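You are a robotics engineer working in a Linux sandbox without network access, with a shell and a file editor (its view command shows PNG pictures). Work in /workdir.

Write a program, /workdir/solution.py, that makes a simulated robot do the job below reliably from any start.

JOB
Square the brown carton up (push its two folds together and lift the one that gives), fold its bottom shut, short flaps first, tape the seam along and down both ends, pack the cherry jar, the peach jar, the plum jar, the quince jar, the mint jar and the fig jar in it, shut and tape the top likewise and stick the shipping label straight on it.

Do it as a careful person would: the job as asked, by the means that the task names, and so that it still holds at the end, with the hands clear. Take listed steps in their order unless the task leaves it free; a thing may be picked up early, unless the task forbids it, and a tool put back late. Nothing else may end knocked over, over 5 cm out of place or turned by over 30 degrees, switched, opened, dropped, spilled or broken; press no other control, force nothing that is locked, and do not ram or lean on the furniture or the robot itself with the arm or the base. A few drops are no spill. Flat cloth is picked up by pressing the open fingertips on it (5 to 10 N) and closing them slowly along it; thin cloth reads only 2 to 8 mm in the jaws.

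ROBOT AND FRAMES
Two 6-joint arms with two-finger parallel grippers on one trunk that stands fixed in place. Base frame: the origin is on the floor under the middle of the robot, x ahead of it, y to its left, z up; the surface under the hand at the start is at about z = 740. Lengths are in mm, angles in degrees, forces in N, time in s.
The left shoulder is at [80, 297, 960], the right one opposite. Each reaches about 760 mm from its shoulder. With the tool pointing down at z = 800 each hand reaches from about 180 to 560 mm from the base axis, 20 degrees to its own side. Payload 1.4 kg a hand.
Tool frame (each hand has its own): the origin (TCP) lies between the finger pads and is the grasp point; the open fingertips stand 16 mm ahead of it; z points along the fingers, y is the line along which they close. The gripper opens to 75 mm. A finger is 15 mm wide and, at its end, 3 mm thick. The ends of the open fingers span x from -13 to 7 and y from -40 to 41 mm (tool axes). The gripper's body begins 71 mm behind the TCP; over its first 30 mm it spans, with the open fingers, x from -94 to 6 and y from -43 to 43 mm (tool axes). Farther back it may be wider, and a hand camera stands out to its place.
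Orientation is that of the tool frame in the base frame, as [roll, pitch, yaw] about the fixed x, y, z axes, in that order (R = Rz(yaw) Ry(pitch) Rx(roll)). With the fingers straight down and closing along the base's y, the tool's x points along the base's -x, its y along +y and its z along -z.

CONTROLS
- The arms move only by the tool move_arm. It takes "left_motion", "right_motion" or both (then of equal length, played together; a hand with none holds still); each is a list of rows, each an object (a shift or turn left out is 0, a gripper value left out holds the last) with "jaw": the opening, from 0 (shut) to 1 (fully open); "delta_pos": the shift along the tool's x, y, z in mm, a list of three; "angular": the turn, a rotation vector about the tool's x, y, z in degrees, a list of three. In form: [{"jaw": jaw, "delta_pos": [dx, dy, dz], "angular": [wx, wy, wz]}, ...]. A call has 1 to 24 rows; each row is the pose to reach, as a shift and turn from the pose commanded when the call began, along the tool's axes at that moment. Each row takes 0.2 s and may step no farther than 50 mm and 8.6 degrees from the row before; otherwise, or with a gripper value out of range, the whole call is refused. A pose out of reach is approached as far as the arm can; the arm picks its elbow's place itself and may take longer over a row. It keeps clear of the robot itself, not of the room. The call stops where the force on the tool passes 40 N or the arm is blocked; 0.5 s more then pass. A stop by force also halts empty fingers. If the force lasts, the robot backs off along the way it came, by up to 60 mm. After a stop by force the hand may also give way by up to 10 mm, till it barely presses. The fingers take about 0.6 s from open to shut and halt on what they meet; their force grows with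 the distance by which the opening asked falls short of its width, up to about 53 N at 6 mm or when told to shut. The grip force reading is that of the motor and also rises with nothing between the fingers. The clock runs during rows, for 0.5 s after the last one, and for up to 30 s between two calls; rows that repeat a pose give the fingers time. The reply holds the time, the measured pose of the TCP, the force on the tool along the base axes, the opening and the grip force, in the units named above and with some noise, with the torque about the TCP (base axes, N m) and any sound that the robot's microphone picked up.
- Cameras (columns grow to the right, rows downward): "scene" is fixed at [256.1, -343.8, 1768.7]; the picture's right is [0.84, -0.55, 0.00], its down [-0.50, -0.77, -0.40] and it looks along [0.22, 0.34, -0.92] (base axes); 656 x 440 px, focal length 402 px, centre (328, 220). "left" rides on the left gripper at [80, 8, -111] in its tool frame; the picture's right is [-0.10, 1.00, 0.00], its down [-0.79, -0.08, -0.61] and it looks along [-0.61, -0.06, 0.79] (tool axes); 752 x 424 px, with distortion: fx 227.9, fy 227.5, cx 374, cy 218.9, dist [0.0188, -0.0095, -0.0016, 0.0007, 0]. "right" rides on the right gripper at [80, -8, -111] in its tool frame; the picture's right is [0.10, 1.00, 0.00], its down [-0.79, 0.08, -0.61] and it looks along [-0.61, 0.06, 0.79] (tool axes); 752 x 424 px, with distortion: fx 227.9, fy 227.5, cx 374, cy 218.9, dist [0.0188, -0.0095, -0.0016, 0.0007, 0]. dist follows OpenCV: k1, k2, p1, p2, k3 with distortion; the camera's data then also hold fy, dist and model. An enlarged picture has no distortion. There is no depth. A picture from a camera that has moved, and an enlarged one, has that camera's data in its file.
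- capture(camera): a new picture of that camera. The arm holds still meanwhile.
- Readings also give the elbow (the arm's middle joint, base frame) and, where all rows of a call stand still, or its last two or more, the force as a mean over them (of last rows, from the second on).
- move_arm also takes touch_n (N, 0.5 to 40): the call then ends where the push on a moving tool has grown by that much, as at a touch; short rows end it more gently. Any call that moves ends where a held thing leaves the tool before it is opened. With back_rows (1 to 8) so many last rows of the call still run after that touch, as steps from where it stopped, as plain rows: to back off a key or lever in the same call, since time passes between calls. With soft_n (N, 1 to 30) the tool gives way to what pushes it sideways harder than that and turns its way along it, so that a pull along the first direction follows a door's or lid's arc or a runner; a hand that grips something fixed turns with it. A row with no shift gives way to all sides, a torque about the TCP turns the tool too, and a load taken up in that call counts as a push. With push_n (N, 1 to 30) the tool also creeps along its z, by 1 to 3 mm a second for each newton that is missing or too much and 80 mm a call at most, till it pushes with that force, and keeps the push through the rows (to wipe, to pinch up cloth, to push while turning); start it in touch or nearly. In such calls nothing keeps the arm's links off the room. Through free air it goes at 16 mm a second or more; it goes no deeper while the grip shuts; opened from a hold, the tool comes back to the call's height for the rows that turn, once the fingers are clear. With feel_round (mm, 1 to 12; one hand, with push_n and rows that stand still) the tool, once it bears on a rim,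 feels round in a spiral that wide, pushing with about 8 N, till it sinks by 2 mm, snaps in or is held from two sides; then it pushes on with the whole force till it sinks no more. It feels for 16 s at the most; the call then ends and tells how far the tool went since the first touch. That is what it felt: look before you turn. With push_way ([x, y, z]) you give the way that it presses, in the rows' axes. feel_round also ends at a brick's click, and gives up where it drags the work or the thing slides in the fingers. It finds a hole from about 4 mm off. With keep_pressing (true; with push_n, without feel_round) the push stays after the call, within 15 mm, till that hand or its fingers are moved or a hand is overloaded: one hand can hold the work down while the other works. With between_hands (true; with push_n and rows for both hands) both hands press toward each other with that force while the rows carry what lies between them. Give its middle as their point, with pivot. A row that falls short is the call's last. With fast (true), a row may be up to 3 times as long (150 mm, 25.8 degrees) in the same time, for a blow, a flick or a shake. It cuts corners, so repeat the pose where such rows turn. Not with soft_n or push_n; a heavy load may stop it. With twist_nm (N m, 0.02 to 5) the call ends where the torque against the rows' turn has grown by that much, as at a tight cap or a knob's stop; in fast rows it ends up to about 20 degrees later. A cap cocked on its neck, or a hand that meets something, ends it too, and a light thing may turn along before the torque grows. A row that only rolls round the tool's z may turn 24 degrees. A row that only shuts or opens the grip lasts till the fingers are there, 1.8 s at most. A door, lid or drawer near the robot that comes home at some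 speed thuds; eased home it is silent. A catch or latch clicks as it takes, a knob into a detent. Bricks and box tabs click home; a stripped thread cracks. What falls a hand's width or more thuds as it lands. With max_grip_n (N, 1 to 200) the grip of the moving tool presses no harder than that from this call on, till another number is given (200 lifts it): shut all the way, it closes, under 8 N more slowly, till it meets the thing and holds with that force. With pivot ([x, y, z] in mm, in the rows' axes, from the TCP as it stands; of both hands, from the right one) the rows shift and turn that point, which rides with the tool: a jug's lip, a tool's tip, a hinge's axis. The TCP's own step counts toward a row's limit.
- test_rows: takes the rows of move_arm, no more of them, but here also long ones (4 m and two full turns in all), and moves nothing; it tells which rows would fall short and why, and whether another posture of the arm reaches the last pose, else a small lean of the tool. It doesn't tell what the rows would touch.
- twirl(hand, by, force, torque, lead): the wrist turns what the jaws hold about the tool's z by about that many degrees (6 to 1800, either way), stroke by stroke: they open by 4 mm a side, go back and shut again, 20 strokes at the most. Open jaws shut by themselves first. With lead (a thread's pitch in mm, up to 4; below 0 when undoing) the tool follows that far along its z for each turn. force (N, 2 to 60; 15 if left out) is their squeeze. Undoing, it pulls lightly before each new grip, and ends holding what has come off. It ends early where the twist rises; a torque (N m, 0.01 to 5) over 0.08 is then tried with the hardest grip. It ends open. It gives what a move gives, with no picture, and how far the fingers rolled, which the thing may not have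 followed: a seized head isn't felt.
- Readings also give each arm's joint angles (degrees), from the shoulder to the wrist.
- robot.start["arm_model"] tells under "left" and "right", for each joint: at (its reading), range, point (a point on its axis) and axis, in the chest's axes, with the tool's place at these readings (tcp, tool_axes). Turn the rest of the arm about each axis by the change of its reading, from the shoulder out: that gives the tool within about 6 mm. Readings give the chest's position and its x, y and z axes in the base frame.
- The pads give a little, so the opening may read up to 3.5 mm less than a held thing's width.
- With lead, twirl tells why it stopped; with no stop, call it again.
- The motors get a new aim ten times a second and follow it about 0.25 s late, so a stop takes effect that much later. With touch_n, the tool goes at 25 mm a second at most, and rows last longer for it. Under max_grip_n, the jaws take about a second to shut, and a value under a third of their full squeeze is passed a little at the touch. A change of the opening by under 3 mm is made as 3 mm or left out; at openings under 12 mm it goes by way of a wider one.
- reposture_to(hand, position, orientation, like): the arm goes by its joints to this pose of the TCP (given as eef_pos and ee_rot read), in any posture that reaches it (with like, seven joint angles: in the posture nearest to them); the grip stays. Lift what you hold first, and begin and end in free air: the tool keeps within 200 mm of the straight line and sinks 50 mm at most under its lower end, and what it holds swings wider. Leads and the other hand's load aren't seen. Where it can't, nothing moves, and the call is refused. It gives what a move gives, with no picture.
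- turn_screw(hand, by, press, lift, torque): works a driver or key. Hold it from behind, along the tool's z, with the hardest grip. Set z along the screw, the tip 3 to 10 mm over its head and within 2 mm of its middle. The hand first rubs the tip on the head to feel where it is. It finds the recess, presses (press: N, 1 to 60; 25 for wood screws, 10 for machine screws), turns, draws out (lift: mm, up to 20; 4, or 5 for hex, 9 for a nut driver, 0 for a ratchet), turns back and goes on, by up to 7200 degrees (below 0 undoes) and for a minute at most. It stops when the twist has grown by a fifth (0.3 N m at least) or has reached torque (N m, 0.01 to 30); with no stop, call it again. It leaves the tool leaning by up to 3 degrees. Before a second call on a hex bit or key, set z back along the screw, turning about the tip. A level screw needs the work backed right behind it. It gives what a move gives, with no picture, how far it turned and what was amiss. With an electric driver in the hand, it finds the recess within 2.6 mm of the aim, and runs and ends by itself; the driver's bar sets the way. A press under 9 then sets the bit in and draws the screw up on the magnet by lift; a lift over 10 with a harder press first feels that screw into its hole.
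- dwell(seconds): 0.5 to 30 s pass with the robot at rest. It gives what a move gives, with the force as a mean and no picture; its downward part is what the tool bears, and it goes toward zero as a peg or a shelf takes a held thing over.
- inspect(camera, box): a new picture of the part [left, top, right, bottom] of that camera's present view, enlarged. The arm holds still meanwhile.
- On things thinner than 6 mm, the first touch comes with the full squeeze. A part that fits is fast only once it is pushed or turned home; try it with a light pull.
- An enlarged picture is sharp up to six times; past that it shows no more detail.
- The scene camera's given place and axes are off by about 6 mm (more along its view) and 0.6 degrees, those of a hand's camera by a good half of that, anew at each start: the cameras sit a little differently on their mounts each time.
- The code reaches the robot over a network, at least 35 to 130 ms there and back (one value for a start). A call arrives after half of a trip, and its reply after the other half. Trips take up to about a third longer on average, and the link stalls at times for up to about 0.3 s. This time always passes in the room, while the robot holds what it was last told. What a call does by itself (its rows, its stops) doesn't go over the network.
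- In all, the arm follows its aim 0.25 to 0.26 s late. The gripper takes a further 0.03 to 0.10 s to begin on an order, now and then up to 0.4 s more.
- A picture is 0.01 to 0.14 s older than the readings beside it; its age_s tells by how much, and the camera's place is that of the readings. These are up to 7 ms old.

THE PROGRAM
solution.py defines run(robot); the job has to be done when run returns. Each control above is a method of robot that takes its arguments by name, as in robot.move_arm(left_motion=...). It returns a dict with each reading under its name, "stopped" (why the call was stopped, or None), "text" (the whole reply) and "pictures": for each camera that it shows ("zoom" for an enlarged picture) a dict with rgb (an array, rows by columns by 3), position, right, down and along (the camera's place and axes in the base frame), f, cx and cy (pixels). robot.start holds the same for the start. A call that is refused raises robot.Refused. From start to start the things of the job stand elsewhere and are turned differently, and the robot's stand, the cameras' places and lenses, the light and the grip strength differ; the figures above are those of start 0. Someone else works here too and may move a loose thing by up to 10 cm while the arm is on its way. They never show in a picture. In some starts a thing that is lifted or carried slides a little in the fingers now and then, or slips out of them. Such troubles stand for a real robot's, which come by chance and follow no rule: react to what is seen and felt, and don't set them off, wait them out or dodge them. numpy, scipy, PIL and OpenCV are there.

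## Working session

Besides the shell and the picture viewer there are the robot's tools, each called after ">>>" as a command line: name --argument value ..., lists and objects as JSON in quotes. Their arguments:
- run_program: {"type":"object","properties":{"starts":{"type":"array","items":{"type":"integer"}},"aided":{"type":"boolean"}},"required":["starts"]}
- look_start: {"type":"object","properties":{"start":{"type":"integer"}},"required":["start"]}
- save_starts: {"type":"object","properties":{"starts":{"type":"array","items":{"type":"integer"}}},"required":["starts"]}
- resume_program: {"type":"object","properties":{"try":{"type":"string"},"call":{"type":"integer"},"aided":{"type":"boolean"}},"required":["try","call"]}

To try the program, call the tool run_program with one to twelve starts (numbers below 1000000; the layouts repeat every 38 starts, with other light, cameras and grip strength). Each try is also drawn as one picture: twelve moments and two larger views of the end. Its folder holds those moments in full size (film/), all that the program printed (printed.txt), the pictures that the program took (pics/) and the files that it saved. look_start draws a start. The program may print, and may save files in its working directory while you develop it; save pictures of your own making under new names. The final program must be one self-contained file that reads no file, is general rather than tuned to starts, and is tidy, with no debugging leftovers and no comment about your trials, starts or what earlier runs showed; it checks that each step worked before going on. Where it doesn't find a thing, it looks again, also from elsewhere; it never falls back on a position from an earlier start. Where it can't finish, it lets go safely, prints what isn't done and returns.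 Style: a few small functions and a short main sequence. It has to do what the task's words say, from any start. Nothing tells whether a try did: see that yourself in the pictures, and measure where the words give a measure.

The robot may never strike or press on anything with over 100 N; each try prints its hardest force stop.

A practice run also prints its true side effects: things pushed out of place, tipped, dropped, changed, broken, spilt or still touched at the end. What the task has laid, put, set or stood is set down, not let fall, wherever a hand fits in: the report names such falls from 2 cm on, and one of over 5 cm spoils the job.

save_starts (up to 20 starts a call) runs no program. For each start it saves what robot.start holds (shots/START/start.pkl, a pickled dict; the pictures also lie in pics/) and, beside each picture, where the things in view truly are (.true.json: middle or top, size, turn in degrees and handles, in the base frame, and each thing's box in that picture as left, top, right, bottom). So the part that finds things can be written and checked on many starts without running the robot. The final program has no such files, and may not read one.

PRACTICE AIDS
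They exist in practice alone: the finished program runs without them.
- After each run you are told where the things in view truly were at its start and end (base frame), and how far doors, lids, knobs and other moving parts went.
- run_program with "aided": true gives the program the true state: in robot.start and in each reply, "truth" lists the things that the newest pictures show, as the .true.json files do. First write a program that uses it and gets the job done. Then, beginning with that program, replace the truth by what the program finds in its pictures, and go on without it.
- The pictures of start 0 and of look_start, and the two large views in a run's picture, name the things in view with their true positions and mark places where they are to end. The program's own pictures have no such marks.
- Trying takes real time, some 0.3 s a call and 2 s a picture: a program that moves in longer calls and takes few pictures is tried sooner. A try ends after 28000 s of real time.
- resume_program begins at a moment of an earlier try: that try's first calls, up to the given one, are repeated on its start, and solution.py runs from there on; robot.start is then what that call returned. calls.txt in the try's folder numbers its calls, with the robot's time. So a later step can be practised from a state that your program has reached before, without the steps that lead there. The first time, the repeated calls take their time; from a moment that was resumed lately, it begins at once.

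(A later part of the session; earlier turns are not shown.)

```bash
cd /workdir/src; cat sight.py things.py
```

```text
# ---------------------------------------------------------------- seeing

JITTER = vec(1, 1, 1, 0.25, 0.25, 0.25)
# Finger and body of a hand as corners in tool axes; a finger's y counts from its pad.
FINGER = np.array([(x, y, z) for x, t, z in ((7, 3, 16), (-11, 3, 16), (9, 9, -12), (-45, 9, -20), (9, 24, -55), (-90, 24, -55)) for y in (0, t)], float)
PALM = np.vstack([grid((-94, 7), (-44, 44), (-62, -90)), grid((-75, -13), (-32, 32), (-190,))])
CAMERA = grid((62, 108), (-24, 24), (-105, -150))


def hand_parts(width):
    return [(FINGER + (0, width / 2, 0)) * (1, k, 1) for k in (1, -1)] + [PALM, CAMERA]


class View:
    """A hand camera's picture, undistorted and evenly bright, and where it was taken from."""

    def __init__(self, arm, other, picture):
        self.arm, self.faults, self.shake = arm, faults(arm.side, arm.angles), np.zeros(6)
        self.tool = nudged(arm.reading, self.faults[:, :6] @ arm.slack())
        axes = frame(picture['along'], picture['right'])
        self.mount = inv(arm.reading) @ pose(picture['position'], axes)
        self.lens = np.array([[picture['f'], 0, picture['cx']], [0, picture.get('fy', picture['f']), picture['cy']], [0, 0, 1]])
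        maps = cv2.initUndistortRectifyMap(self.lens, picture.get('dist'), None, self.lens, picture['rgb'].shape[1::-1], cv2.CV_32F)
        rgb = cv2.GaussianBlur(cv2.remap(picture['rgb'].astype('f4'), *maps, cv2.INTER_CUBIC, borderMode=cv2.BORDER_REPLICATE), (0, 0), 0.6)
        self.clear = self.unhidden(rgb.shape[:2], other)
        self.rgb = rgb * np.float32(105 / rgb.mean())
        self.tints = tints(*self.rgb.transpose(2, 0, 1))

    def unhidden(self, shape, other):
        """Which pixels neither the hand's own parts nor the other hand cover."""
        own = [at(self.camera() @ inv(self.mount), part) for part in hand_parts(self.arm.width)[:3]]
        hidden = np.zeros(shape, np.uint8)
        for part in own + [at(other.true(), part) for part in hand_parts(other.width)]:
            pixels, depth = self.project(part)
            if (depth > 20).sum() > 2:
                cv2.fillConvexPoly(hidden, cv2.convexHull(pixels[depth > 20].astype(np.int32)), 1)
        hidden[[0, -1]] = hidden[:, [0, -1]] = 1
        return cv2.dilate(hidden, np.ones((9, 9))) == 0

    def camera(self, twist=0):
        return nudged(self.tool, self.faults @ self.arm.fault + self.shake + twist) @ self.mount

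    def project(self, points, twist=0):
        local = at(inv(self.camera(twist)), points) @ self.lens.T
        return local[..., :2] / np.maximum(local[..., 2:], 1), local[..., 2]

    def sample(self, image, points):
        """The image's values at these points of the room, and whether each is in view."""
        pixels, depth = self.project(points)
        u, v = np.moveaxis(np.clip(pixels + 0.5, 0, np.array(self.clear.shape[::-1]) - 1).astype(int), -1, 0)
        return image[v, u], self.clear[v, u] & (depth > 20)


def tints(r, g, b):
    """For each colour a map from -1 (surely not) to 1 (surely so)."""
    total = r + g + b + 20
    warm, red = (r - b) / total, (r - g) / total
    scores = {'card': np.minimum((warm - 0.03) / 0.04, (0.2 - red) / 0.04), 'red': (red - 0.2) / 0.08,
              'white': (np.minimum(np.minimum(r, g), b) - 125) / 45, 'teal': np.minimum((-warm - 0.04) / 0.03, (-red - 0.045) / 0.025)}
    return {name: np.clip(score, -1, 1) for name, score in scores.items()}


def normals(faces):
    return unit(np.cross(faces[:, 1] - faces[:, 0], faces[:, 2] - faces[:, 1]))


def covering(faces, eye, points):
    """Where on the sight line from the eye (0) to each point (1) the nearest face lies; inf if there is none."""
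    rays, corners, n = (points - eye).T, faces - eye, normals(faces)
    sides = np.cross(corners, np.roll(corners, -1, 1)) @ rays
    share = (n * corners[:, 0]).sum(1)[:, None] / np.minimum(n @ rays, -1e-9)
    return np.where((sides <= 0).all(1), share, np.inf).min(0)


class Outline:
    """Points on the edges of a thing that a view should show, each with the direction across its edge."""

    def __init__(self, view, thing, state, spacing):
        faces, self.thing, self.eye = thing.faces(state), thing, view.camera()[:3, 3]
        n, ends = normals(faces), np.roll(faces, -1, 1)
        lengths = norm(ends - faces, axis=2)
        lit = ((self.eye - faces[:, 0]) * n).sum(1) > 0
        lit &= (lengths[:, :2].min(1) > 4) | (n[:, 2] > 0.5)
        counts = (np.round(lengths / spacing + 0.2) * lit[:, None]).astype(int).ravel()
        self.face, self.corner = np.divmod(np.repeat(np.arange(len(counts)), counts), faces.shape[1])
        self.share = np.concatenate([(np.arange(c) + 0.5) / max(c, 1) for c in counts])[:, None]
        self.faces, self.points = faces[lit], self.at(faces)
        self.across = unit(np.cross((ends - faces)[self.face, self.corner], n[self.face]))
        self.shown = self.cover(-0.3) > 0.985
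        self.rim = np.isinf(self.cover(0.8))
        self.along = unit((ends - faces)[self.face, self.corner])

    def at(self, faces):
        return (1 - self.share) * faces[self.face, self.corner] + self.share * np.roll(faces, -1, 1)[self.face, self.corner]

    def cover(self, offset):
        return covering(self.faces, self.eye, self.points + offset * self.across) if len(self.points) else np.zeros(0)

    def probes(self, offset):
        """Pairs of points just inside and just outside the thing's rim."""
        good = self.rim & np.isfinite(self.cover(-offset)) & np.isinf(self.cover(offset))
        return (self.points + np.multiply.outer((-offset, offset), self.across))[:, good]


def contrast(views, thing, moves, offsets):
    """For each of these moves of the thing: how many probes of its rim the views bear out, and how many they show."""
    borne = shown = np.zeros(len(moves))
    for view in views:
        outline = Outline(view, thing, thing.state, max(10, 2.5 * offsets[0]))
        probes = np.hstack([outline.probes(offset) for offset in offsets])
        (inner, seen), (outer, also) = [view.sample(view.tints[thing.colour], at(moves, p)) for p in probes]
        borne, shown = borne + (seen * also * (inner - outer) / 2).sum(1), shown + (seen * also).sum(1)
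    return borne, shown


def moves_about(centre, shifts, turns):
    moves = np.tile(np.eye(4), (len(turns), 1, 1))
    moves[:, :3, :3] = Rotation.from_rotvec(turns, degrees=True).as_matrix()
    moves[:, :3, 3] = centre - moves[:, :3, :3] @ centre + shifts
    return moves


def spread(bounds, steps):
    return grid(*[step * np.arange(-(bound // step), bound // step + 1) for bound, step in zip(bounds, steps)])


def search(views, thing, radius, swing, step):
    """The shift (x, y, yaw) within these bounds that lays the thing's rim best on the views."""
    size = np.ptp(thing.faces(thing.state).reshape(-1, 3), axis=0).max()
    steps = vec(step, step, np.degrees(2 * step / size))
    shifts = spread((radius, radius, swing), steps)
    borne, shown = contrast(views, thing, moves_about(vec(*thing.state[:2], 0), shifts * (1, 1, 0), shifts * Z), (step, 2.5 * step))
    return shifts[(borne - 0.15 * shown - 0.05 * norm(shifts / steps, axis=1)).argmax()]


def aim_error(view, thing):
    """The twist of the hand, about its camera, that lays the thing's rim best on the view."""
    camera = view.camera()
    turns = spread((11, 11, 8), (1.2, 1.2, 2)) @ camera[:3, :3].T
    moves = moves_about(camera[:3, 3], 0, turns)
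    borne, shown = contrast([view], thing, moves, (10, 25))
    return gap(view.tool, inv(moves[(borne - 0.15 * shown - 0.1 * norm(turns, axis=1)).argmax()]) @ view.tool)


def edges(view, outline, reach):
    """Finds the picture's edge within reach pixels of each point: which are in view, which were found, where, and their normals."""
    start, depth = view.project(outline.points)
    normal = unit(view.project(outline.points + 0.1 * outline.along)[0] - start + 1e-9) @ [[0, 1], [-1, 0]]
    steps = np.arange(-reach - 3, reach + 3.01, 0.25)
    u, v = np.moveaxis(start[:, None] + steps[:, None] * normal[:, None], -1, 0).astype('f4')
    profile, tint, clear = [cv2.remap(image, u, v, cv2.INTER_LINEAR) for image in (view.rgb, view.tints[outline.thing.colour], view.clear.astype('f4'))]
    if reach > 4:
        slope = -60 * gaussian_filter1d(tint, reach, axis=1, order=1) * reach * outline.rim[:, None]
    else:
        slope = 4 * norm(gaussian_filter1d(profile, 2, axis=1, order=1), axis=2) * (np.roll(tint, 10, 1) > -0.5)
    peaks = (slope >= np.roll(slope, 1, 1)) & (slope > np.roll(slope, -1, 1)) & (np.abs(steps) <= reach)
    best = (slope * peaks * np.exp(-(steps / reach) ** 2)).argmax(1)
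    seen = outline.shown & (depth > 30) & (clear[:, len(steps) // 2] > 0.9)
    return seen, seen & ((slope * peaks * clear)[np.arange(len(best)), best] > 9), start + steps[best, None] * normal, normal


def refine(view, thing, doubt, shake=0, reaches=(6, 4, 3, 2, 2)):
    """Fits the thing's state, and the arms' faults as far as doubt (the covariance of both) allows, to the view's edges.

    Returns the change of state and faults, its covariance, and the share of the rim that lies on an edge.
    """
    n, first = len(thing.state), 24 * SIDES.index(view.arm.side)
    prior, twisting = block_diag(doubt, np.diag(JITTER ** 2)), np.zeros((6, n + 54))
    twisting[:, n + first:n + first + 24], twisting[:, -6:] = view.faults, np.eye(6)
    x, after, support = np.r_[np.zeros(n + 48), shake + np.zeros(6)], prior, 0.0
    for reach in reaches:
        view.shake, state = twisting @ x, thing.state + x[:n]
        outline = Outline(view, thing, state, 7)
        if not outline.shown.any():
            break
        seen, found, target, normal = edges(view, outline, reach)

        def miss(points, twist=0):
            return ((target - view.project(points, twist)[0]) * normal).sum(1)[found]

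        error = miss(outline.points)
        J = np.array([error - miss(outline.points, d) for d in 0.01 * np.eye(6)]).T @ twisting / 0.01
        for k in np.flatnonzero(doubt.diagonal()[:n]):
            J[:, k] = (error - miss(outline.at(thing.faces(state + 0.01 * np.eye(n)[k])))) / 0.01
        dx = np.zeros_like(x)
        for scale in (reach, reach / 2, reach / 4):
            weight = np.where(outline.rim[found], 1.0, 0.3) / (1 + ((error - J @ dx) / scale) ** 2) / max(1, scale)
            after = np.linalg.solve(np.eye(len(x)) + prior @ (J.T * weight) @ J, prior)
            dx = after @ (J.T * weight) @ (error + J @ x) - x
        x = x + dx
        support = (outline.rim[found] & (np.abs(error - J @ dx) < 1.2)).sum() / max((seen & outline.rim).sum(), thing.fewest)
    view.shake = np.zeros(6)
    return x[:-6], after[:-6, :-6], support


# ---------------------------------------------------------------- the things

CARD, FLAP, LID = 3.5, 75.3, 61.0
BOX_SIDES = np.array([(0, 1, 3, 2), (4, 6, 7, 5), (0, 4, 5, 1), (2, 3, 7, 6), (0, 2, 6, 4), (1, 5, 7, 3)])
UNIT_BOX = grid((0, 1), (0, 1), (0, 1))


def disc(x, y, z, radius):
    s, c = sincos(np.arange(0, 360, 30))
    return np.column_stack([x + 1.035 * radius * c, y + 1.035 * radius * s, z + 0 * s])


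def corners(low, high):
    return vec(*low) + UNIT_BOX * (vec(*high) - low)


def skin(low, high):
    """Points on the edges of a cuboid."""
    spots = grid(*[np.linspace(0, 1, 5)] * 3)
    return vec(*low) + spots[(spots % 1 == 0).sum(1) > 1] * (vec(*high) - low)


def solid(low, high, radius=0, T=np.eye(4)):
    """A cuboid, or one widened sideways by a radius: its pose, half size and that radius."""
    return T @ pose((vec(*low) + high) / 2), (vec(*high) - low) / 2, radius


def distance(points, T, half, radius):
    d = np.abs(at(inv(T), points)) - half
    side = norm(np.maximum(d[..., :2], 0), axis=-1) + np.minimum(d[..., :2].max(-1), 0) - radius
    return np.hypot(np.maximum(side, 0), np.maximum(d[..., 2], 0)) + np.minimum(np.maximum(side, d[..., 2]), 0)


class Thing:
    """Something rigid on the table, known by its faces of one colour. Its state is x, y and yaw."""
    name = colour = shape = parts = None
    swing, fewest = 40, 25

    def __init__(self, state=(0, 0, 0)):
        self.state = vec(*state)

    def faces(self, state):
        return at(placed(*state), np.array([np.pad(face, ((0, 12 - len(face)), (0, 0)), 'edge') for face in self.shape], float))

    def pose(self):
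        return placed(*self.state)

    def solids(self):
        return [(self.pose() @ T, half, radius) for T, half, radius in self.parts]

    def outline(self):
        """Points on its skin, in its own axes."""
        rings = [at(T, corners(-half, half)[:, None] + disc(0, 0, 0, radius)) for T, half, radius in self.parts]
        return np.unique(np.concatenate(rings).reshape(-1, 3).round(), axis=0)

    def spread(self):
        return vec(7, 7, self.swing / 10)


class Jar(Thing):
    name, colour, moves = 'jar', 'white', 0
    weight, centre, width, opening = 1.5, (0, 0, 30), 49, 68
    shape, parts = [disc(0, 0, LID, 19.7)], [solid((0, 0, 0), (0, 0, LID), 25)]


class Hub(Thing):
    colour, swing, shape = 'red', 0, [disc(0, 0, 54, 37.4)]


class Gun(Thing):
    """The tape gun on its side: origin under the hub of the roll, x from the handle toward the roller."""
    name, colour, shape = 'tape gun', 'red', [*Hub.shape, *corners((-188, -37.3, 14.5), (-59.5, -16.7, 43))[BOX_SIDES]]
    weight, centre, width, opening = 4.5, (-2.5, -12, 29), 21.5, 55
    parts = [solid((0, 0, 0), (0, 0, 58), 52), solid((-188, -38, 10), (-50, -16, 43)), solid((40, -75, 0), (120, -20, 56))]


class Label(Thing):
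    """The label on its feeder: x runs from its free end along it."""
    name, colour, shape = 'label', 'white', corners((-57, -38, 74), (57, 38, 75))[BOX_SIDES[5:]]
    parts = [solid((-34, -60, 0), (86, 60, 75)), solid((-57, -38, 70), (-30, 38, 76))]


class Board(Thing):
    """The leaning sheet of instructions behind the work."""
    name, colour, shape = 'instruction sheet', 'white', [np.array([(0, 210, 0), (0, -210, 0), (135, -210, 265), (135, 210, 265)])]
    parts = [solid((0, -210, 0), (120, 210, 297), 0, pose((0, 0, 0), rot(Y, 27)))]


class Carton:
    """The carton. Its own axes: x along the seam, z along the tube. Walls and flaps count -y, +x, +y, -x.

    Its state is x, y, yaw, the walls' corner angle, and how far the four flaps at +z and the four at -z are bent in.
    """
    name, colour, swing, fewest = 'carton', 'card', 40, 40
    LYING = np.column_stack([Y, Z, X])

    def __init__(self, state=(0, 0, 0, 178, *[0] * 8)):
        self.state, self.axes = vec(*state), self.LYING

    def slabs(self, state):
        """The corners of the twelve panels in the carton's own axes."""
        s, c = sincos(state[3])
        slant, slabs = 75 * vec(c, s, 0), []
        folds = [-110 * X - slant, 110 * X - slant, 110 * X + slant, -110 * X + slant]
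        for k, (a, b) in enumerate(zip(folds, folds[1:] + folds[:1])):
            along = unit(b - a)
            hinge, inset, out = (42, 2.8 * along, np.cross(along, Z)) if k % 2 else (46, 2 * along, np.cross(along, Z))
            slabs.append((a - hinge * Z, b - a, 2 * hinge * Z, CARD * out))
            for end, bend, first, last in ((1, state[4 + k], a + inset, b - inset), (-1, state[8 + k], b - inset, a + inset)):
                s, c = sincos(bend)
                thickness = CARD * (c * out + end * s * Z)
                slabs.append((first + end * hinge * Z + (CARD * out - thickness) / 2, last - first, FLAP * (end * c * Z - s * out), thickness))
        slabs = np.array(slabs)
        return slabs[:, :1] + UNIT_BOX @ slabs[:, 1:]

    def pose(self, state=None):
        """Where the carton's own axes lie as it rests on the table."""
        state = self.state if state is None else state
        return placed(*state[:3], TABLE - (self.slabs(state) @ self.axes[2]).min()) @ pose((0, 0, 0), self.axes)

    def faces(self, state):
        slabs = self.slabs(state)[slice(3, 9) if self.state[3] > 172 else slice(12)]
        return at(self.pose(state), slabs[:, BOX_SIDES].reshape(-1, 4, 3))

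    def bounds(self):
        points = self.slabs(self.state).reshape(-1, 3)
        return points.min(0), points.max(0)

    def solids(self):
        return [solid(*self.bounds(), 0, self.pose())]

    def spread(self):
        """How well its state is known before a fit; flaps that it rests on or that lie flat are taken as they are."""
        return vec(6, 6, 3, *[0] * 9) if self.state[3] > 172 else vec(6, 6, 3, 3, *[5] * 4, *[0] * 4)
```

```bash
cd /workdir/src; cat room.py plan.py survey.py
```

```text
# ---------------------------------------------------------------- the room

def likeliest(views, thing, shifts, offsets):
    """The state among these shifts that lays the thing's rim best on the views, and how well it does."""
    borne, shown = contrast(views, thing, moves_about(vec(*thing.state[:2], 0), shifts * (1, 1, 0), shifts * Z), offsets)
    score = borne / (shown + shown.max() / 8 + 1)
    return thing.state + shifts[score.argmax()], score.max()


def pinpoint(views, thing):
    """Fits the thing, whose state is nearly right, to the views that show it well. Returns the best support."""
    n, best = len(thing.state), 0.0
    doubt = np.diag(np.r_[thing.spread(), np.zeros(48)] ** 2)
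    for view in views:
        x, after, support = refine(view, thing, doubt)
        if support > 0.5:
            thing.state, doubt = thing.state + x[:n], after
        best = max(best, support)
    return best


def refind(views, thing):
    """Fits a known thing anew, where it was or moved off by a hand's width. Returns whether the views show it."""
    before, fits = thing.state, []
    for radius, swing, step in ((12, 6, 4), (120, thing.swing, 8)):
        thing.state = before + np.r_[search(views, thing, radius, swing, step), np.zeros(len(before) - 3)]
        fits.append((pinpoint(views, thing), thing.state))
        if fits[-1][0] > 0.8:
            break
    support, thing.state = max(fits + [(0.6, before)], key=lambda fit: fit[0])
    return support > 0.6


def lid_scores(views, spots):
    """How much a pale lid with a golden rim all round seems to lie over each spot."""
    ring, tops = disc(0, 0, 0, 1), np.column_stack([spots, np.full(len(spots), TABLE + LID)])
    borne = shown = 0
    for view in views:
        ray = view.camera()[:3, 3] - tops
        (inner, seen), (rim, also) = [view.sample(view.rgb, tops[:, None] + r * ring) for r in (11, 21)]
        signs = np.clip([(inner[..., 2] - rim[..., 2]) / (inner[..., 2] + rim[..., 2] + 20) / 0.18,
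                         (rim[..., 0] - rim[..., 2]) / (rim.sum(-1) + 20) / 0.1 + 0.9,
                         (inner.min(-1) / (inner.max(-1) + 20) - 0.4) / 0.12], -1, 1).min(0)
        weight = (500 * ray[:, 2] / norm(ray, axis=1) ** 2) ** 2 * (seen & also).all(1)
        borne, shown = borne + weight * (signs.mean(1) - 0.7 * signs.std(1)), shown + weight
    return borne / (shown + 0.5)


class Room:
    """The table and what is known to stand on it."""
    SPOTS = grid(np.arange(150, 850, 5), np.arange(-700, 700, 5))

    def __init__(self):
        self.carton = self.gun = self.gun_home = self.kept = self.label = self.board = self.rim = None
        self.jars, self.packed, self.lifted = [], [], []

    def things(self):
        return [thing for thing in (self.carton, self.gun, self.kept, self.label, self.board, *self.jars) if thing and thing not in self.lifted]

    def clearance(self, points, but=(), radii=0):
        """How far each set of points, or balls, keeps from all things but these."""
        return np.min([(distance(points, *part) - radii).min(-1) for thing in self.things() if thing not in but for part in thing.solids()], 0)

    def inland(self, points):
        """How far each point lies inside the table's edge."""
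        along = unit(np.roll(self.rim, -1, 0) - self.rim)
        d = points[..., None, :2] - self.rim
        return (along[:, 0] * d[..., 1] - along[:, 1] * d[..., 0]).min(-1)

    def find_table(self, views):
        samples = [view.sample(view.tints['teal'], np.column_stack([self.SPOTS, np.full(len(self.SPOTS), TABLE)])) for view in views]
        teal, seen = sum((tint > 0) & seen for tint, seen in samples), sum(seen for _, seen in samples)
        top = cv2.morphologyEx(((teal > 0.75 * seen) & (teal > 0)).reshape(140, -1).astype(np.uint8), cv2.MORPH_OPEN, np.ones((5, 5)))
        self.rim = cv2.approxPolyDP(cv2.convexHull(self.SPOTS[top.ravel() > 0].astype('f4')), 5, True)[:, 0].astype(float)

    def find_fixtures(self, views):
        """Looks for those of the gun, the label and the sheet that are not yet found."""
        def found(thing, bounds, steps, offsets):
            thing.state, score = likeliest(views, thing, spread(bounds, steps), offsets)
            return thing if score > 0.28 and pinpoint(views, thing) > 0.7 else None

        self.board = self.board or found(Board((680, 0, 0)), (220, 300, 40), (14, 20, 5), (12, 25))
        self.label = self.label or found(Label((550, 0, 0)), (290, 640, 60), (13, 13, 15), (7, 14))
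        self.gun = self.gun or found(Gun(likeliest(views, Hub((450, 0, 0)), spread((320, 650, 0), (8, 8, 1)), (6, 10))[0]), (8, 8, 180), (4, 4, 2), (5, 9))

    def likeliest_lid(self, views, spots, but=()):
        """The free one of these spots over which the views best show a lid, and how well they do."""
        spots = spots[(self.inland(spots) > 10) & (self.clearance(np.column_stack([spots, np.full(len(spots), TABLE + 5)])[:, None], but) > 15)]
        if not len(spots):
            return None, 0
        spots = spots[lid_scores(views, spots).argmax()] + spread((5, 5), (1, 1))
        scores = lid_scores(views, spots)
        return spots[scores >= scores.max() - 0.1].mean(0), scores.max()

    def find_jars(self, views, count):
        while len(self.jars) < count:
            spot, score = self.likeliest_lid(views, self.SPOTS)
            if score < 0.22:
                break
            self.jars.append(Jar((*spot, 0)))

    def renew(self, views, thing):
        """Finds a known thing anew; returns whether the views show it."""
        if thing not in self.jars:
            return refind(views, thing)
        for radius, least in ((12, 0.25), (140, 0.4)):
            spot, score = self.likeliest_lid(views, thing.state[:2] + spread((radius, radius), (3, 3)), [thing])
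            if score > least:
                thing.state = vec(*spot, thing.state[2])
                return True
        return False


# ---------------------------------------------------------------- keeping clear

def hand_points(width):
    """Points on the skin of a hand with its jaws this wide open, in tool axes: 24 on the fingers, then the rest."""
    finger = np.vstack([np.linspace(FINGER[k], FINGER[k + 4], 3) for k in (1, 3, 5, 7)]) + (0, width / 2, 0)
    return np.vstack([finger, finger * (1, -1, 1), grid((-94, -60, -27, 7), (-44, 0, 44), (-68, -90)), grid((-75, -13), (-32, 32), (-125, -160, -195)), CAMERA])


def forearm(side, T):
    """Points along the middle of the forearm, from the elbow to the wrist."""
    q = joints(side, T)[..., None]
    (s, c), upper, fore = sincos(-SIGN[side] * q[..., 0, :]), sincos(q[..., 1, :]), sincos(q[..., 1, :] + q[..., 2, :] - 13.8)
    out, up = [264 * a + b * np.linspace(0, 252, 6) for a, b in zip(upper, fore)]
    return np.stack([60 + c * (20 + out), 300 * SIGN[side] + s * (20 + out), 960 + up], -1)


def limb(side, T, width, load=np.zeros((0, 3))):
    """Hand, load and forearm as balls: their centres and radii."""
    hand = at(T, np.vstack([hand_points(width), load]))
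    return np.concatenate([hand, forearm(side, T)], -2), np.r_[np.zeros(hand.shape[-2]), [42] * 6]


def apart(one, other):
    """The gap between two limbs."""
    return (norm(one[0][..., None, :] - other[0][..., None, :, :], axis=-1) - one[1][:, None] - other[1]).min((-1, -2))


def merit(ease, enough):
    """Ease counts for nothing past enough, and much where it is scant."""
    return np.minimum(ease, enough) + 8 * np.minimum(ease - 4, 0)


def frames(spots, z=TABLE):
    """The poses of these rows of x, y and yaw."""
    return moves_about(np.zeros(3), spots * (1, 1, 0) + z * Z, spots * Z)


def mirrored(side, target, azimuth, dip, spin, distance):
    """A gaze that is given for the left hand, for either hand."""
    k = SIGN[side]
    return gaze(vec(*target) * (1, k, 1), k * azimuth, dip, k * spin, distance)


REST = {side: mirrored(side, (440, 20, 790), -55, 40, 15, 520) for side in SIDES}
OTHER = {LEFT: RIGHT, RIGHT: LEFT}


class Cell(Rig):
    """The robot in its room."""

    def __init__(self, robot):
        super().__init__(robot)
        self.room = Room()

    def view(self, side):
        return View(self.arm[side], self.arm[OTHER[side]], self.call('capture', camera=side)['pictures'][side])

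    def load(self, side, thing, grip):
        """Notes that the hand holds the thing, with the tool at grip in the thing's frame."""
        arm = self.arm[side]
        arm.thing, arm.grip, arm.load = thing, grip, at(inv(grip), thing.outline())
        arm.weight, arm.centre = thing.weight, at(inv(grip), thing.centre)
        self.room.lifted.append(thing)

    def release(self, side, place, opening):
        """Lets go of what the hand holds, which now stands at this x, y and yaw."""
        arm = self.arm[side]
        arm.thing.state = vec(*place)
        self.room.lifted.remove(arm.thing)
        arm.unload()
        self.grip(side, opening)

    def ease(self, side, poses, but=(), width=0):
        """About how many degrees or double millimetres the arm has to spare at each pose, before its limits, the table or a thing."""
        centres, radii = limb(side, poses, width)
        return np.minimum(margin(side, poses), np.minimum(self.room.clearance(centres, but, radii), centres[..., 24:, 2].min(-1) - TABLE + 6) / 2)

    def easiest(self, side, options, but=(), width=0, costs=0, enough=15):
        """The index and ease of the best of these options, each of which is some poses that are all needed."""
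        eases = self.ease(side, np.array(options), but, width).min(1)
        best = (merit(eases, enough) - costs).argmax()
        return best, eases[best]

    def freedom(self, side, poses, width):
        """How far the arm and its load keep from the table, the things and the other arm at each pose."""
        other = self.arm[OTHER[side]]
        centres, radii = own = limb(side, poses, width, self.arm[side].load)
        gaps = self.room.clearance(centres, (), radii), centres[..., 2].min(-1) - TABLE, apart(own, limb(other.side, other.goal, other.jaw, other.load)) - 25
        return np.min(gaps, 0)

    def travel(self, side, T, jaw=None):
        """Takes the hand to T through free air."""
        A, width = self.goal(side), max(self.arm[side].jaw, jaw or 0)
        if norm(gap(A, T)) < 0.1 and jaw in (None, self.arm[side].jaw):
            return
        exits, entries = [[[]] + [[B] for B in (raised(E, 40), raised(E, 90), raised(E, 160), E @ pose((0, 0, -70)), sweep(side, E, REST[side], 2)[0])
                                  if margin(side, B) > 3] for E in (A, T)]

        def rated(stops):
            path = np.array([P for a, b in zip([A] + stops, stops + [T]) for P in sweep(side, a, b)])
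            room = np.minimum(self.freedom(side, path, width), 6 * margin(side, path) + 10)
            return (np.maximum(28 - room, 0) ** 2).sum() / 20 + len(path), room, path

        ways = [rated([])]
        if ways[0][1].min() < 28:
            ways += [rated(first + middle + last) for first in exits for last in entries for middle in ([], [REST[side]])]
        _, room, path = min(ways, key=lambda way: way[0])
        if room.min() < min(0, room[0], room[-1]) - 3:
            raise Trouble(f'the {side} hand has no free way')
        self.go(side, *path, jaw=jaw, push=(0, 0, 0), step=45)

    def rest(self, *sides):
        for side in sides or SIDES:
            self.travel(side, REST[side], jaw=None if self.arm[side].thing else 0)

    def look(self, side, target, distance=330):
        """A view of the target from the nearest good place."""
        azimuth = bearing(target - (60, 300 * SIGN[side], 0))
        ways = grid((-30, 0, 30), (70, 60, 50, 40), (-40, 0, 40), (0, 80))
        options = [[gaze(target, azimuth + aside, dip, spin, distance + more)] for aside, dip, spin, more in ways]
        self.travel(side, options[self.easiest(side, options, costs=np.abs(ways - (0, 70, 0, 0)) @ (0.02, 0.2, 0.02, 0.05))[0]][0])
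        return self.view(side)

    def best_place(self, spots, z, needs, body, but, feet, costs=0, width=0, enough=18):
        """Of these places for a thing, the one at which the hands' needs (side, pose in the thing's frame) and its body fit best, and how well."""
        places = frames(spots, z)
        scores = np.min([margin(side, places @ T) for side, T in needs] + [self.room.inland(at(places, feet)).min(1) / 2], 0)
        costs = costs + 0 * scores
        rank = merit(scores, enough) - costs
        best = (-np.inf, None, None)
        for part in np.array_split(np.argsort(-rank), len(rank) // 200 + 1):
            if rank[part[0]] <= best[0]:
                break
            eases = np.min([scores[part], self.room.clearance(at(places[part], body), but) / 2] + [self.ease(side, places[part] @ T, but, width) for side, T in needs], 0)
            merits = merit(eases, enough) - costs[part]
            best = max(best, (merits.max(), spots[part[merits.argmax()]], eases[merits.argmax()]), key=lambda entry: entry[0])
        return best[1:]


# ---------------------------------------------------------------- looking round

CALIBRATION_GAZES = [((430, 20, 750), *way) for way in ((-50, 45, 90, 380), (-20, 45, -30, 380), (-20, 45, -90, 320), (-70, 75, -110, 320),
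                                                        (-90, 40, -30, 320), (-60, 25, -60, 380), (-80, 30, 30, 380))]
SIDE_GAZES = [((560, 200, 770), -12, 52, 0, 400), ((520, 420, 770), 12, 52, 0, 400), ((260, 420, 770), 90, 60, 0, 340)]
MORE_GAZES = [((620, 60, 770), -25, 45, 0, 420), ((640, 400, 770), 10, 45, 0, 400), ((400, 540, 770), 45, 52, 0, 380), ((300, 150, 770), -80, 58, 0, 340)]


def calibrate(cell, view, doubt):
    """Learns the arms' faults from a view of the flat carton. Returns the doubt that is left of both."""
    carton, before, unknown = cell.room.carton, cell.room.carton.state, doubt[0, 0] > 900

    def fit(shift, doubt):
        carton.state = before + np.r_[shift, np.zeros(9)]
        x, after, support = refine(view, carton, doubt, aim_error(view, carton), (14, 10, 6, 4, 3, 2, 2))
        return support * (x @ np.linalg.pinv(doubt, 1e-9) @ x < 60), carton.state + x[:12], x[12:], after

    fits = [fit((0, 0, yaw), doubt) for yaw in ((0, 180) if unknown else (0,))]
    if max(entry[0] for entry in fits) < 0.7:
        carton.state = before
        shift = search([view], carton, 130, 45, 10)
        moved = [fit(shift + (0, 0, yaw), doubt + np.diag(np.r_[50, 50, 10, np.zeros(57)] ** 2)) for yaw in ((0, 180) if unknown else (0,))]
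        fits += [entry for entry in moved if entry[0] > 0.8]
    _, carton.state, change, after = max(fits + [(0.75 if unknown else 0.55, before, np.zeros(48), doubt)], key=lambda entry: entry[0])
    for side, part in zip(SIDES, change.reshape(2, 24)):
        cell.arm[side].learn(cell.arm[side].fault + part)
    return after


def tour(cell, side, gazes):
    for way in gazes:
        cell.go(side, *sweep(side, cell.goal(side), mirrored(side, *way)), step=45)
        yield cell.view(side)
    cell.go(side, *sweep(side, cell.goal(side), REST[side]), step=45)


def survey(cell):
    """Calibrates both arms on the flat carton and finds the things."""
    room = cell.room
    cell.move({side: sweep(side, cell.goal(side), REST[side]) for side in SIDES}, jaw=dict.fromkeys(SIDES, 0), step=45)
    views = [cell.view(side) for side in SIDES]
    room.carton = Carton((420, 30, 0, 178, *[0] * 8))
    room.carton.state[:3] += search(views, room.carton, 200, 90, 14)
    doubt = np.diag(np.r_[50, 50, 10, np.zeros(9), FAULT_SPREAD, FAULT_SPREAD] ** 2)
    for view in views:
        doubt = calibrate(cell, view, doubt)
    close = []
    for side in SIDES:
        for k, view in enumerate(tour(cell, side, CALIBRATION_GAZES + SIDE_GAZES)):
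            if k < len(CALIBRATION_GAZES):
                doubt = calibrate(cell, view, doubt)
            (close if k < len(CALIBRATION_GAZES) else views).append(view)
    if doubt[0, 0] > 100:
        raise Trouble('the flat carton was not found')
    room.carton.state[2] = wrapped(room.carton.state[2])
    room.find_table(views + close)
    for more in ([], MORE_GAZES):
        views += [view for side in SIDES if more for view in tour(cell, side, more)]
        room.find_fixtures(views)
        room.find_jars(views + close, 6)
        if room.gun and room.label and len(room.jars) == 6:
            room.gun_home = Gun(room.gun.state)
            return
    raise Trouble('not all things were found')


def fit_flaps(views, carton):
    """Gives each upper flap the bend whose edges the views bear out best, leaning toward the expected one."""
    def score(k, bend):
        carton.state[k] = bend
        return sum(found.sum() - 0.62 * seen.sum() for seen, found, _, _ in (edges(view, Outline(view, carton, carton.state, 7), 1.5) for view in views))

    for k, expected in zip(range(4, 8), carton.state[4:8].copy()):
        carton.state[k] = max([expected, *range(-28, 95, 6)], key=lambda bend: score(k, bend) - 0.4 * abs(bend - expected))


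def see_carton(cell, *sides):
    """Takes these hands (or both) to rest and finds the carton anew from there, else from nearer."""
    carton, sides = cell.room.carton, sides or SIDES
    cell.rest(*sides)
    views = [cell.view(side) for side in sides]
    for side in (*sides, None):
        refind(views, carton)
        if carton.state[3] < 172:
            fit_flaps(views, carton)
        if refind(views, carton):
            return carton
        if side:
            views.append(cell.look(side, carton.pose()[:3, 3], 400))
            cell.rest(side)
    raise Trouble('the carton was not found')


def confirm(cell):
    """Makes sure, just before the hands close in, that the carton has not been moved."""
    carton, before = cell.room.carton, cell.room.carton.state
    seen = refind([cell.view(side) for side in SIDES], carton)
    change = carton.state - before
    if seen and (norm(change[:2]) > 12 or abs(change[2]) > 5):
        raise Trouble('the carton was moved')
    carton.state = before
```

```bash
cd /workdir/src; cat fetch.py shift.py square.py
```

```text
# ---------------------------------------------------------------- picking up and putting down

def locate(cell, side, thing):
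    """Finds a thing anew from where the hand is, else from elsewhere."""
    for distance in (None, 330, 420):
        view = cell.look(side, vec(*thing.state[:2], TABLE + 40), distance) if distance else cell.view(side)
        if cell.room.renew([view], thing):
            return
    raise Trouble(f'the {thing.name} was not found')


def take(cell, side, thing, choose):
    """Picks a thing up with the grip that choose gives for its present place. Returns the tool's pose in the thing's frame."""
    arm = cell.arm[side]
    for _ in range(4):
        T = choose()
        cell.travel(side, raised(T, 70), jaw=thing.opening)
        grip = inv(thing.pose()) @ T
        locate(cell, side, thing)
        if norm(gap(cell.goal(side), raised(thing.pose() @ grip, 70))[:3]) < 12:
            T = thing.pose() @ grip
            cell.go(side, raised(T, 40), T, step=14, hold=1)
            grip = inv(thing.pose()) @ arm.true()
            if abs(cell.grip(side, 0) - thing.width) > 6:
                raise Trouble(f'the {thing.name} is not in the fingers')
            cell.load(side, thing, grip)
            cell.go(side, raised(T, 12), step=8)
            return grip
    raise Trouble(f'the {thing.name} does not keep still')


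def put(cell, side, place):
    """Sets what the hand holds down at this x, y and yaw."""
    arm = cell.arm[side]
    T = placed(*place) @ arm.grip
    cell.travel(side, raised(T, 18))
    cell.go(side, raised(T, -1), step=5, hold=1)
    cell.release(side, place, arm.thing.opening)
    cell.go(side, raised(T, 70), step=18)


def jar_grips(side, spot, leans):
    azimuth = bearing(spot[:2] - (60, 300 * SIGN[side]))
    ways = [(lean, yaw) for lean in leans for yaw in (range(-105, 106, 15) if lean == 0 else (-25, 0, 25))]
    return [pose((*spot[:2], TABLE + 55 - lean / 8), rot(Z, azimuth + yaw) @ rot(Y, -lean) @ DOWN) for lean, yaw in ways], np.array(ways)


def jar_grip(cell, side, jar, leans=(0, 15, 30, 40, 50, 57, 64)):
    """The best grip on a jar, upright if that can be, and its ease."""
    grips, ways = jar_grips(side, jar.state, leans)
    best, ease = cell.easiest(side, [[T, raised(T, 70)] for T in grips], [jar], 68, ways[:, 0] / 10 + np.abs(ways[:, 1]) / 100, 9)
    return grips[best], ease


def astray(spots, spare=0):
    """How far jars at these spots are from the store left of the work, where the left hand can take them from above."""
    reach = norm(spots[..., :2] - (60, 300), axis=-1)
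    return np.maximum(315 + 2 * spare - spots[..., 1], 0) / 3 + np.maximum(reach + spare - 445, 0)


def store_jar(cell, side):
    """Sets the jar in this hand down in the store, or as far toward it as the hand can."""
    jar, grip = cell.arm[side].thing, cell.arm[side].grip
    spots = grid(np.arange(240, 640, 15), np.arange(-100, 600 if side == LEFT else 140, 15), range(-75, 76, 15))
    spots[:, 2] -= bearing(grip[:3, 1]) - 90
    spots[:, 2] += np.degrees(np.arctan2(spots[:, 1] - 300 * SIGN[side], spots[:, 0] - 60))
    costs = astray(spots, 15) / 8 - np.minimum(spots[:, 1], 540) / 150 - spots[:, 0] / 300
    place, ease = cell.best_place(spots, TABLE, [(side, grip), (side, raised(grip, 70))], np.vstack([disc(0, 0, 30, 27), 30 * Z]), [jar], disc(0, 0, 0, 25), costs, 68, 9)
    put(cell, side, place if ease > 2 else jar.state)
    jar.moves += 1


def clear_jars(cell):
    """Stores the jars that stand in the way of the work or too far off to be packed."""
    while True:
        strays = [jar for jar in cell.room.jars if jar.moves < 3 and (astray(jar.state) > 0 or jar_grip(cell, LEFT, jar, (0,))[1] < 1)]
        eases = {(side, jar): min(jar_grip(cell, side, jar)[1], 7) - 5 * (side == RIGHT) - 3 * jar.moves + astray(jar.state) / 500 for side in SIDES for jar in strays}
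        if not eases:
            return
        side, jar = max(eases, key=eases.get)
        cell.rest(OTHER[side])
        take(cell, side, jar, lambda: jar_grip(cell, side, jar)[0])
        store_jar(cell, side)


# The gun is moved with the hand's camera toward its butt, but can only be worked with the camera toward its roller.
CARRY_GRIPS = [pose((-125 + lean, -27, 23), rot(Y, -lean) @ DOWN) for lean in (20, 10, 0)]
WORK_GRIP = pose((-75.5, -27, 25), rot(Y, -25) @ DOWN @ rot(Z, 180))


def take_gun(cell, grips, *places):
    """Takes the gun by the one of these grips that best suits where it lies and these other places."""
    gun = cell.room.gun

    def choose():
        options = [[raised(G @ grip, h) for G in (gun.pose(), *places) for h in (0, 70)] for grip in grips]
        return options[cell.easiest(RIGHT, options, [gun, cell.room.gun_home], 55, np.arange(len(grips)) / 2, 8)[0]][0]

    return take(cell, RIGHT, gun, choose)


def gun_park(cell, grips):
    """A place for the gun off to the right that suits these grips and the working grip."""
    gun, spots = cell.room.gun, grid(np.arange(200, 620, 15), np.arange(-660, -150, 15), range(-180, 180, 10))
    costs = np.maximum(at(frames(spots), gun.outline())[..., 1].max(1) + 400, 0) / 15
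    needs = [(RIGHT, raised(grip, h)) for grip in grips + [WORK_GRIP] for h in (0, 70)]
    return cell.best_place(spots, TABLE, needs, gun.outline(), [gun], disc(0, 0, 0, 60), costs, 55, 12)[0]


def park_gun(cell):
    """Lays the gun out of the way, turned so that it can be taken for work."""
    grip = take_gun(cell, CARRY_GRIPS)
    put(cell, RIGHT, gun_park(cell, [grip]))
    cell.rest(RIGHT)


def return_gun(cell):
    home, cell.room.kept = cell.room.gun_home, None
    take_gun(cell, CARRY_GRIPS, home.pose())
    put(cell, RIGHT, home.state)


# ---------------------------------------------------------------- moving the carton

OUT = np.array([-Y, X, Y, -X])
HUG_SPOT = vec(5, 0, 16)


def level(carton):
    """The level frame at the carton's middle that all work on it is given in."""
    return placed(*carton.state[:3], carton.pose()[2, 3])


def shell(carton):
    """Points on the carton in its level frame, and on the ground that it needs to turn on."""
    points = skin(*carton.bounds()) @ carton.axes.T
    return np.vstack([points, disc(0, 0, points[:, 2].min(), min(norm(points[:, :2], axis=1).max(), 135))])


def drags():
    """Holds with a fingertip of each hand pressed on the flat carton."""
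    return [{side: pose((0, 0, 0), rot(Z, a)) @ touching((0, k * min(108 / (abs(sincos(a)[0]) + 0.01), 130), 5 - k), rot(X, -22 * k) @ rot(Y, -lean) @ DOWN)
             for side, k in SIGN.items()} for a in (-80, -60, -40, -20, 0, 20, 40) for lean in (5, 22)]


def pinches(carton):
    """Holds on one of the long flaps that stand up."""
    return [{side: pose(76.7 * OUT[k] + 88 * Z, rot(Y, -lean) @ DOWN)} for k in (0, 2) if abs(carton.state[4 + k]) < 20 for side in SIDES for lean in (10, 25, 38)]


def hugs(carton, yaws=(0, 90)):
    """Holds between both hands' fingertips on the middle of two walls; the wrists stand back by the swings."""
    return [{side: pose((0, 0, 0), rot(Z, yaw)) @ held(k * (115.5 if yaw else 80.5) * Y, rot(Y, swing) @ frame(-0.72 * k * Y - 0.69 * Z, -X) @ rot(Y, -7), HUG_SPOT)
             for (side, k), swing in zip(SIGN.items(), swings)} for yaw in yaws for swings in ((-62, -40), (-55, -48), (-45, -58), (-35, -35), (-15, -15))]


def drag(cell, hold, path):
    for side, T in hold.items():
        cell.travel(side, raised(path[0] @ T, 30), jaw=0)
    confirm(cell)
    cell.press({side: path[0] @ T for side, T in hold.items()}, dict.fromkeys(hold, -7 * Z))
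    cell.move({side: path[0] @ T for side, T in hold.items()}, push={side: 4 * unit((path[-1] @ T - path[0] @ T)[:3, 3] + 1e-6) - 7 * Z for side, T in hold.items()})
    cell.move({side: [F @ T for F in path] for side, T in hold.items()}, step=12, hold=2)
    cell.lift(40, *hold)


def carry(cell, hold, path):
    (side, T), = hold.items()
    cell.travel(side, raised(path[0] @ T, 70), jaw=40)
    confirm(cell)
    cell.go(side, path[0] @ T, step=15)
    cell.grip(side, 0)
    cell.go(side, *[raised(F @ T, 3) for F in path], path[-1] @ T, step=15)
    cell.go(side, cell.arm[side].true())
    cell.grip(side, 30)
    cell.go(side, raised(cell.goal(side), 70))


def hug(cell, hold, path):
    outward = {side: unit(at(T, HUG_SPOT)) for side, T in hold.items()}

    def both(places, off=0, force=0, **options):
        cell.move({side: [F @ pose(off * outward[side]) @ T for F in places] for side, T in hold.items()},
                  push={side: -force * places[-1][:3, :3] @ outward[side] for side in hold}, **options)

    for side, T in hold.items():
        cell.travel(side, path[0] @ pose(35 * outward[side]) @ T, jaw=0)
        cell.arm[side].spot = HUG_SPOT
    confirm(cell)
    both(path[:1], 3, step=10)
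    both(path[:1] * 4, force=15)
    both(path, force=15, step=15)
    both(path[-1:] * 4)
    both(path[-1:], 35, step=10)
    for arm in cell.arm.values():
        arm.unload()


def carton_place(cell, needs, body, z, feet, spots=None):
    """The best place near the carton's present one for these needs, and its ease."""
    carton = cell.room.carton
    if spots is None:
        spots = grid(np.arange(270, 600, 15), np.arange(-200, 201, 20), np.arange(-112.5, 38, 7.5) + 60 * (carton.state[3] > 172))
    costs = norm(spots[:, :2] - carton.state[:2], axis=1) / 80 + np.abs(spots[:, 2] - carton.state[2]) / 30
    return cell.best_place(spots, z, needs, body, [carton], feet, costs)


def footing(carton):
    return 0.9 * corners(*carton.bounds()) @ carton.axes.T


def plan_shift(cell, holds, needs, body, then=()):
    """The hold that takes the carton to the best place for the needs and for these further moves: hold, path and ease."""
    carton, F, plans = cell.room.carton, level(cell.room.carton), []
    for hold in holds:
        first = min(cell.ease(side, np.array([F @ T, raised(F @ T, 50)]), [carton]).min() for side, T in hold.items())
        if first > 1:
            held_needs = [(side, move @ T) for side, T in hold.items() for move in (np.eye(4), pose(50 * Z), *then)]
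            place, ease = carton_place(cell, needs + held_needs, body, F[2, 3], footing(carton))
            plans.append((min(ease, first + 6), hold, place))
    if not plans:
        raise Trouble('no hand can move the carton')
    ease, hold, place = max(plans, key=lambda plan: plan[0])
    return hold, list(frames(np.linspace(carton.state[:3], place, 9), F[2, 3])), ease


def bring(cell, needs, body=np.zeros((0, 3)), enough=7):
    """Moves the carton until the hands' needs, and these points of what they carry, fit where it stands. Returns its level frame."""
    carton = cell.room.carton
    for tries_left in (3, 2, 1, 0):
        ease = carton_place(cell, needs, np.vstack([body, 0 * Z]), level(carton)[2, 3], footing(carton), carton.state[None, :3])[1]
        if ease > enough or not tries_left:
            break
        mover, holds = (drag, drags()) if carton.state[3] > 172 else (carry, pinches(carton)) if pinches(carton) else (hug, hugs(carton))
        hold, path, better = plan_shift(cell, holds, needs, np.vstack([body, shell(carton)]))
        if better < ease + 2 or better < 2 < ease:
            break
        mover(cell, hold, path)
        carton.state[:3] = *path[-1][:2, 3], bearing(path[-1][:3, 0])
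        see_carton(cell)
    if ease < 0:
        raise Trouble('there is no room to work on the carton')
    return level(carton)


def resting(F, points):
    """The pose F, raised or lowered until the lowest of these points in it is on the table."""
    return raised(F, TABLE - at(F, points)[:, 2].min())


def tip_over(cell):
    """Turns the carton a quarter turn away from the robot between both hands."""
    carton = cell.room.carton
    points, height = corners(*carton.bounds()) @ carton.axes.T, level(carton)[2, 3]

    def tumble(share):
        return raised(resting(pose((-50 * share, 0, 0), rot(Y, 90 * share)), points), 4 + 8 * np.sin(np.pi * share) - height)

    body = np.vstack([at(tumble(share), shell(carton)) for share in (0, 0.3, 0.6, 1)])
    hold, path, ease = plan_shift(cell, hugs(carton, (0,)), [], body, [tumble(0.5), tumble(1), raised(tumble(1), 30)])
    if ease < 0:
        raise Trouble('there is no room to turn the carton over')
    path = [path[0]] + [raised(F, 4) for F in path] + [path[-1] @ tumble(share) for share in np.linspace(0.05, 1, 20)] + [raised(path[-1] @ tumble(1), -4)]
    hug(cell, hold, path)
    carton.state[:3], carton.axes = (*path[-1][:2, 3], bearing(path[-1][:3, 1]) - 90), rot(Y, 90) @ carton.axes
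    if carton.axes[2, 2] < -0.5:
        carton.axes, carton.state[3:] = np.eye(3), (180 - carton.state[3], *carton.state[[8, 11, 10, 9, 4, 7, 6, 5]])
    see_carton(cell)


def turn_over(cell):
    while cell.room.carton.state[8] < 45:
        tip_over(cell)


# ---------------------------------------------------------------- squaring the carton
# The flat carton's level frame has x along the tube and y toward the fold that lies on the table.

HOOK_JAW, HOOK_BEND, FLAP_SET, HOOK_TIP = 22, 42, 20, vec(7, 14, 16)


def flap_axes(bend):
    """The tool along the near long flap of the upper wall, when that is bent out this far."""
    return rot(Y, bend) @ rot(Z, 22) @ frame(X, -Y)


def on_flap(rise, bend=HOOK_BEND, radius=32):
    """The fingertips on that flap, this far from its crease, when the short walls have risen by this angle."""
    s, c = sincos(rise)
    return held(vec(-46, 75 - 150 * c, 150 * s - 0.9) - radius * rot(Y, bend) @ X, flap_axes(bend))


def under_flap(x, height):
    """The lower fingertip, with its lowest edge at this height above the table, at the middle of that flap."""
    return held((x, -75, height - 6.1), flap_axes(HOOK_BEND), HOOK_TIP)


def fold_stop(off=0, height=0):
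    return touching((-65, 194 + off, height - 6.1), rot(X, -32) @ DOWN)


HOLD_DOWN = touching((20, 10, 6), rot(X, -30) @ rot(Y, -10) @ DOWN)


def skim(cell, F):
    """Feels for the table with the lower fingertip, and glides that just above it to under the flap. Returns the frame as felt."""
    arm, rise = cell.arm[RIGHT], 0
    arm.spot = HOOK_TIP
    cell.go(RIGHT, F @ under_flap(-150, 9), step=12)
    F = raised(F, cell.touch_down(RIGHT, F @ under_flap(-150, 0), range(2, -14, -3)))
    cell.go(RIGHT, F @ under_flap(-154, 8), F @ under_flap(-148, 6), step=3)
    for x in (-141, -134, -128, -122, -116):
        cell.go(RIGHT, F @ under_flap(x, 4.5 + rise), step=3)
        rise += 0.5 * (arm.behind()[2] - rise) + 2 * (arm.force()[2] < -5)
    return F


def hook_flap(cell):
    """Holds the flat carton down with the left hand, while the right one gets under the upper flap's overhang, lifts it and pinches it."""
    F = bring(cell, [(LEFT, HOLD_DOWN), (RIGHT, under_flap(-145, 0)), (RIGHT, under_flap(-145, 40)), (RIGHT, on_flap(2))], enough=4)
    cell.travel(LEFT, raised(F @ HOLD_DOWN, 30), jaw=0)
    cell.travel(RIGHT, F @ under_flap(-140, 40), jaw=HOOK_JAW)
    confirm(cell)
    cell.press({LEFT: F @ HOLD_DOWN}, {LEFT: -24 * Z - 3 * F[:3, 0]})
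    G = skim(cell, F)
    for bend, radius in ((4, 68), (9, 68), (16, 68), (24, 68), (32, 67), (40, 64), (47, 58), (47, 48), (47, 38)):
        spring, R = min(bend / 2.5, 6), rot(Y, bend)
        x, _, height = vec(-48, 0, 6.5) - radius * R @ X
        cell.go(RIGHT, G @ under_flap(x, height), push=G[:3, :3] @ R @ (2 + spring, 0, spring), step=3)
    cell.arm[RIGHT].unload()
    cell.go(RIGHT, G @ on_flap(2), jaw=0, push=0 * Z, step=3, hold=3)
    cell.lift(40, LEFT)
    if cell.arm[RIGHT].width < 1:
        raise Trouble('the flap is not in the fingers')
    return G


def open_tube(cell, F):
    """Pushes the folds together and lifts the one that gives, on past square, so that the walls spring back to it."""
    carton = cell.room.carton
    needs = [(RIGHT, on_flap(rise)) for rise in (2, 45, 90, 120, 140)] + [(LEFT, fold_stop()), (LEFT, fold_stop(25, 40))]
    place, ease = carton_place(cell, needs, np.vstack([shell(carton), skin((-121, 180, 40), (121, 320, 150))]), F[2, 3], footing(carton))
    cell.travel(LEFT, REST[LEFT])
    path = frames(np.linspace(carton.state[:3], place, 5), F[2, 3])
    cell.go(RIGHT, *path @ on_flap(2), step=15, hold=2)
    F, carton.state[:3] = path[-1], place
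    left = F[:3, 1]
    cell.travel(LEFT, F @ fold_stop(12, 30))
    cell.press({LEFT: [F @ fold_stop(8, 4), F @ fold_stop(0, 0)]}, {LEFT: -8 * Z})
    shifted = F @ pose(6 * Y)
    cell.go(RIGHT, shifted @ on_flap(2), push=6 * left, step=3)
    cell.go(RIGHT, *[shifted @ on_flap(rise) for rise in range(5, 31, 3)])
    cell.go(RIGHT, *[shifted @ on_flap(rise) for rise in range(35, 106, 5)], push=3 * left - 2 * Z)
    cell.go(RIGHT, shifted @ on_flap(110), push=1 * left - 6 * Z, step=5)
    cell.go(LEFT, F @ fold_stop(30, 10), F @ fold_stop(130, 110), push=0 * Z)
    cell.go(LEFT, *sweep(LEFT, cell.goal(LEFT), REST[LEFT]), step=45)
    cell.go(RIGHT, *[shifted @ on_flap(rise) for rise in range(115, 141, 5)], push=-7 * Z)
    cell.call('dwell', seconds=8)
    cell.go(RIGHT, *[shifted @ on_flap(rise) for rise in range(135, 89, -5)], push=0 * Z)
    return shifted


def stand_up(cell, F):
    """Lifts the open tube by its flap, and stands it on its far end with that flap toward the right hand."""
    carton, points = cell.room.carton, corners((-121.3, -113.5, -78.5), (121.3, 113.5, 78.5))
    grip = pose((0, -75, -72.4)) @ on_flap(90, FLAP_SET, 38)
    upright = pose((0, 0, 0), rot(Z, -90) @ rot(Y, 90)) @ grip
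    carton.state, carton.axes = vec(*F[:2, 3], -45, 90, -FLAP_SET, *[0] * 7), np.eye(3)
    carton.state[:3], _ = carton_place(cell, [(RIGHT, upright), (RIGHT, raised(upright, 70))], shell(carton), level(carton)[2, 3], footing(carton))
    T = level(carton) @ upright
    way = sweep(RIGHT, raised(cell.goal(RIGHT), 80), raised(T, 20))
    cell.go(RIGHT, *[raised(resting(P @ inv(grip), points), 20) @ grip for P in [cell.goal(RIGHT)] + way], step=18)
    cell.touch_down(RIGHT, T, range(10, -16, -4))
    cell.grip(RIGHT, 30)
    cell.go(RIGHT, T @ pose((0, 0, -40)), raised(T @ pose((0, 0, -40)), 35))


def square_up(cell):
    stand_up(cell, open_tube(cell, hook_flap(cell)))
    see_carton(cell)
```

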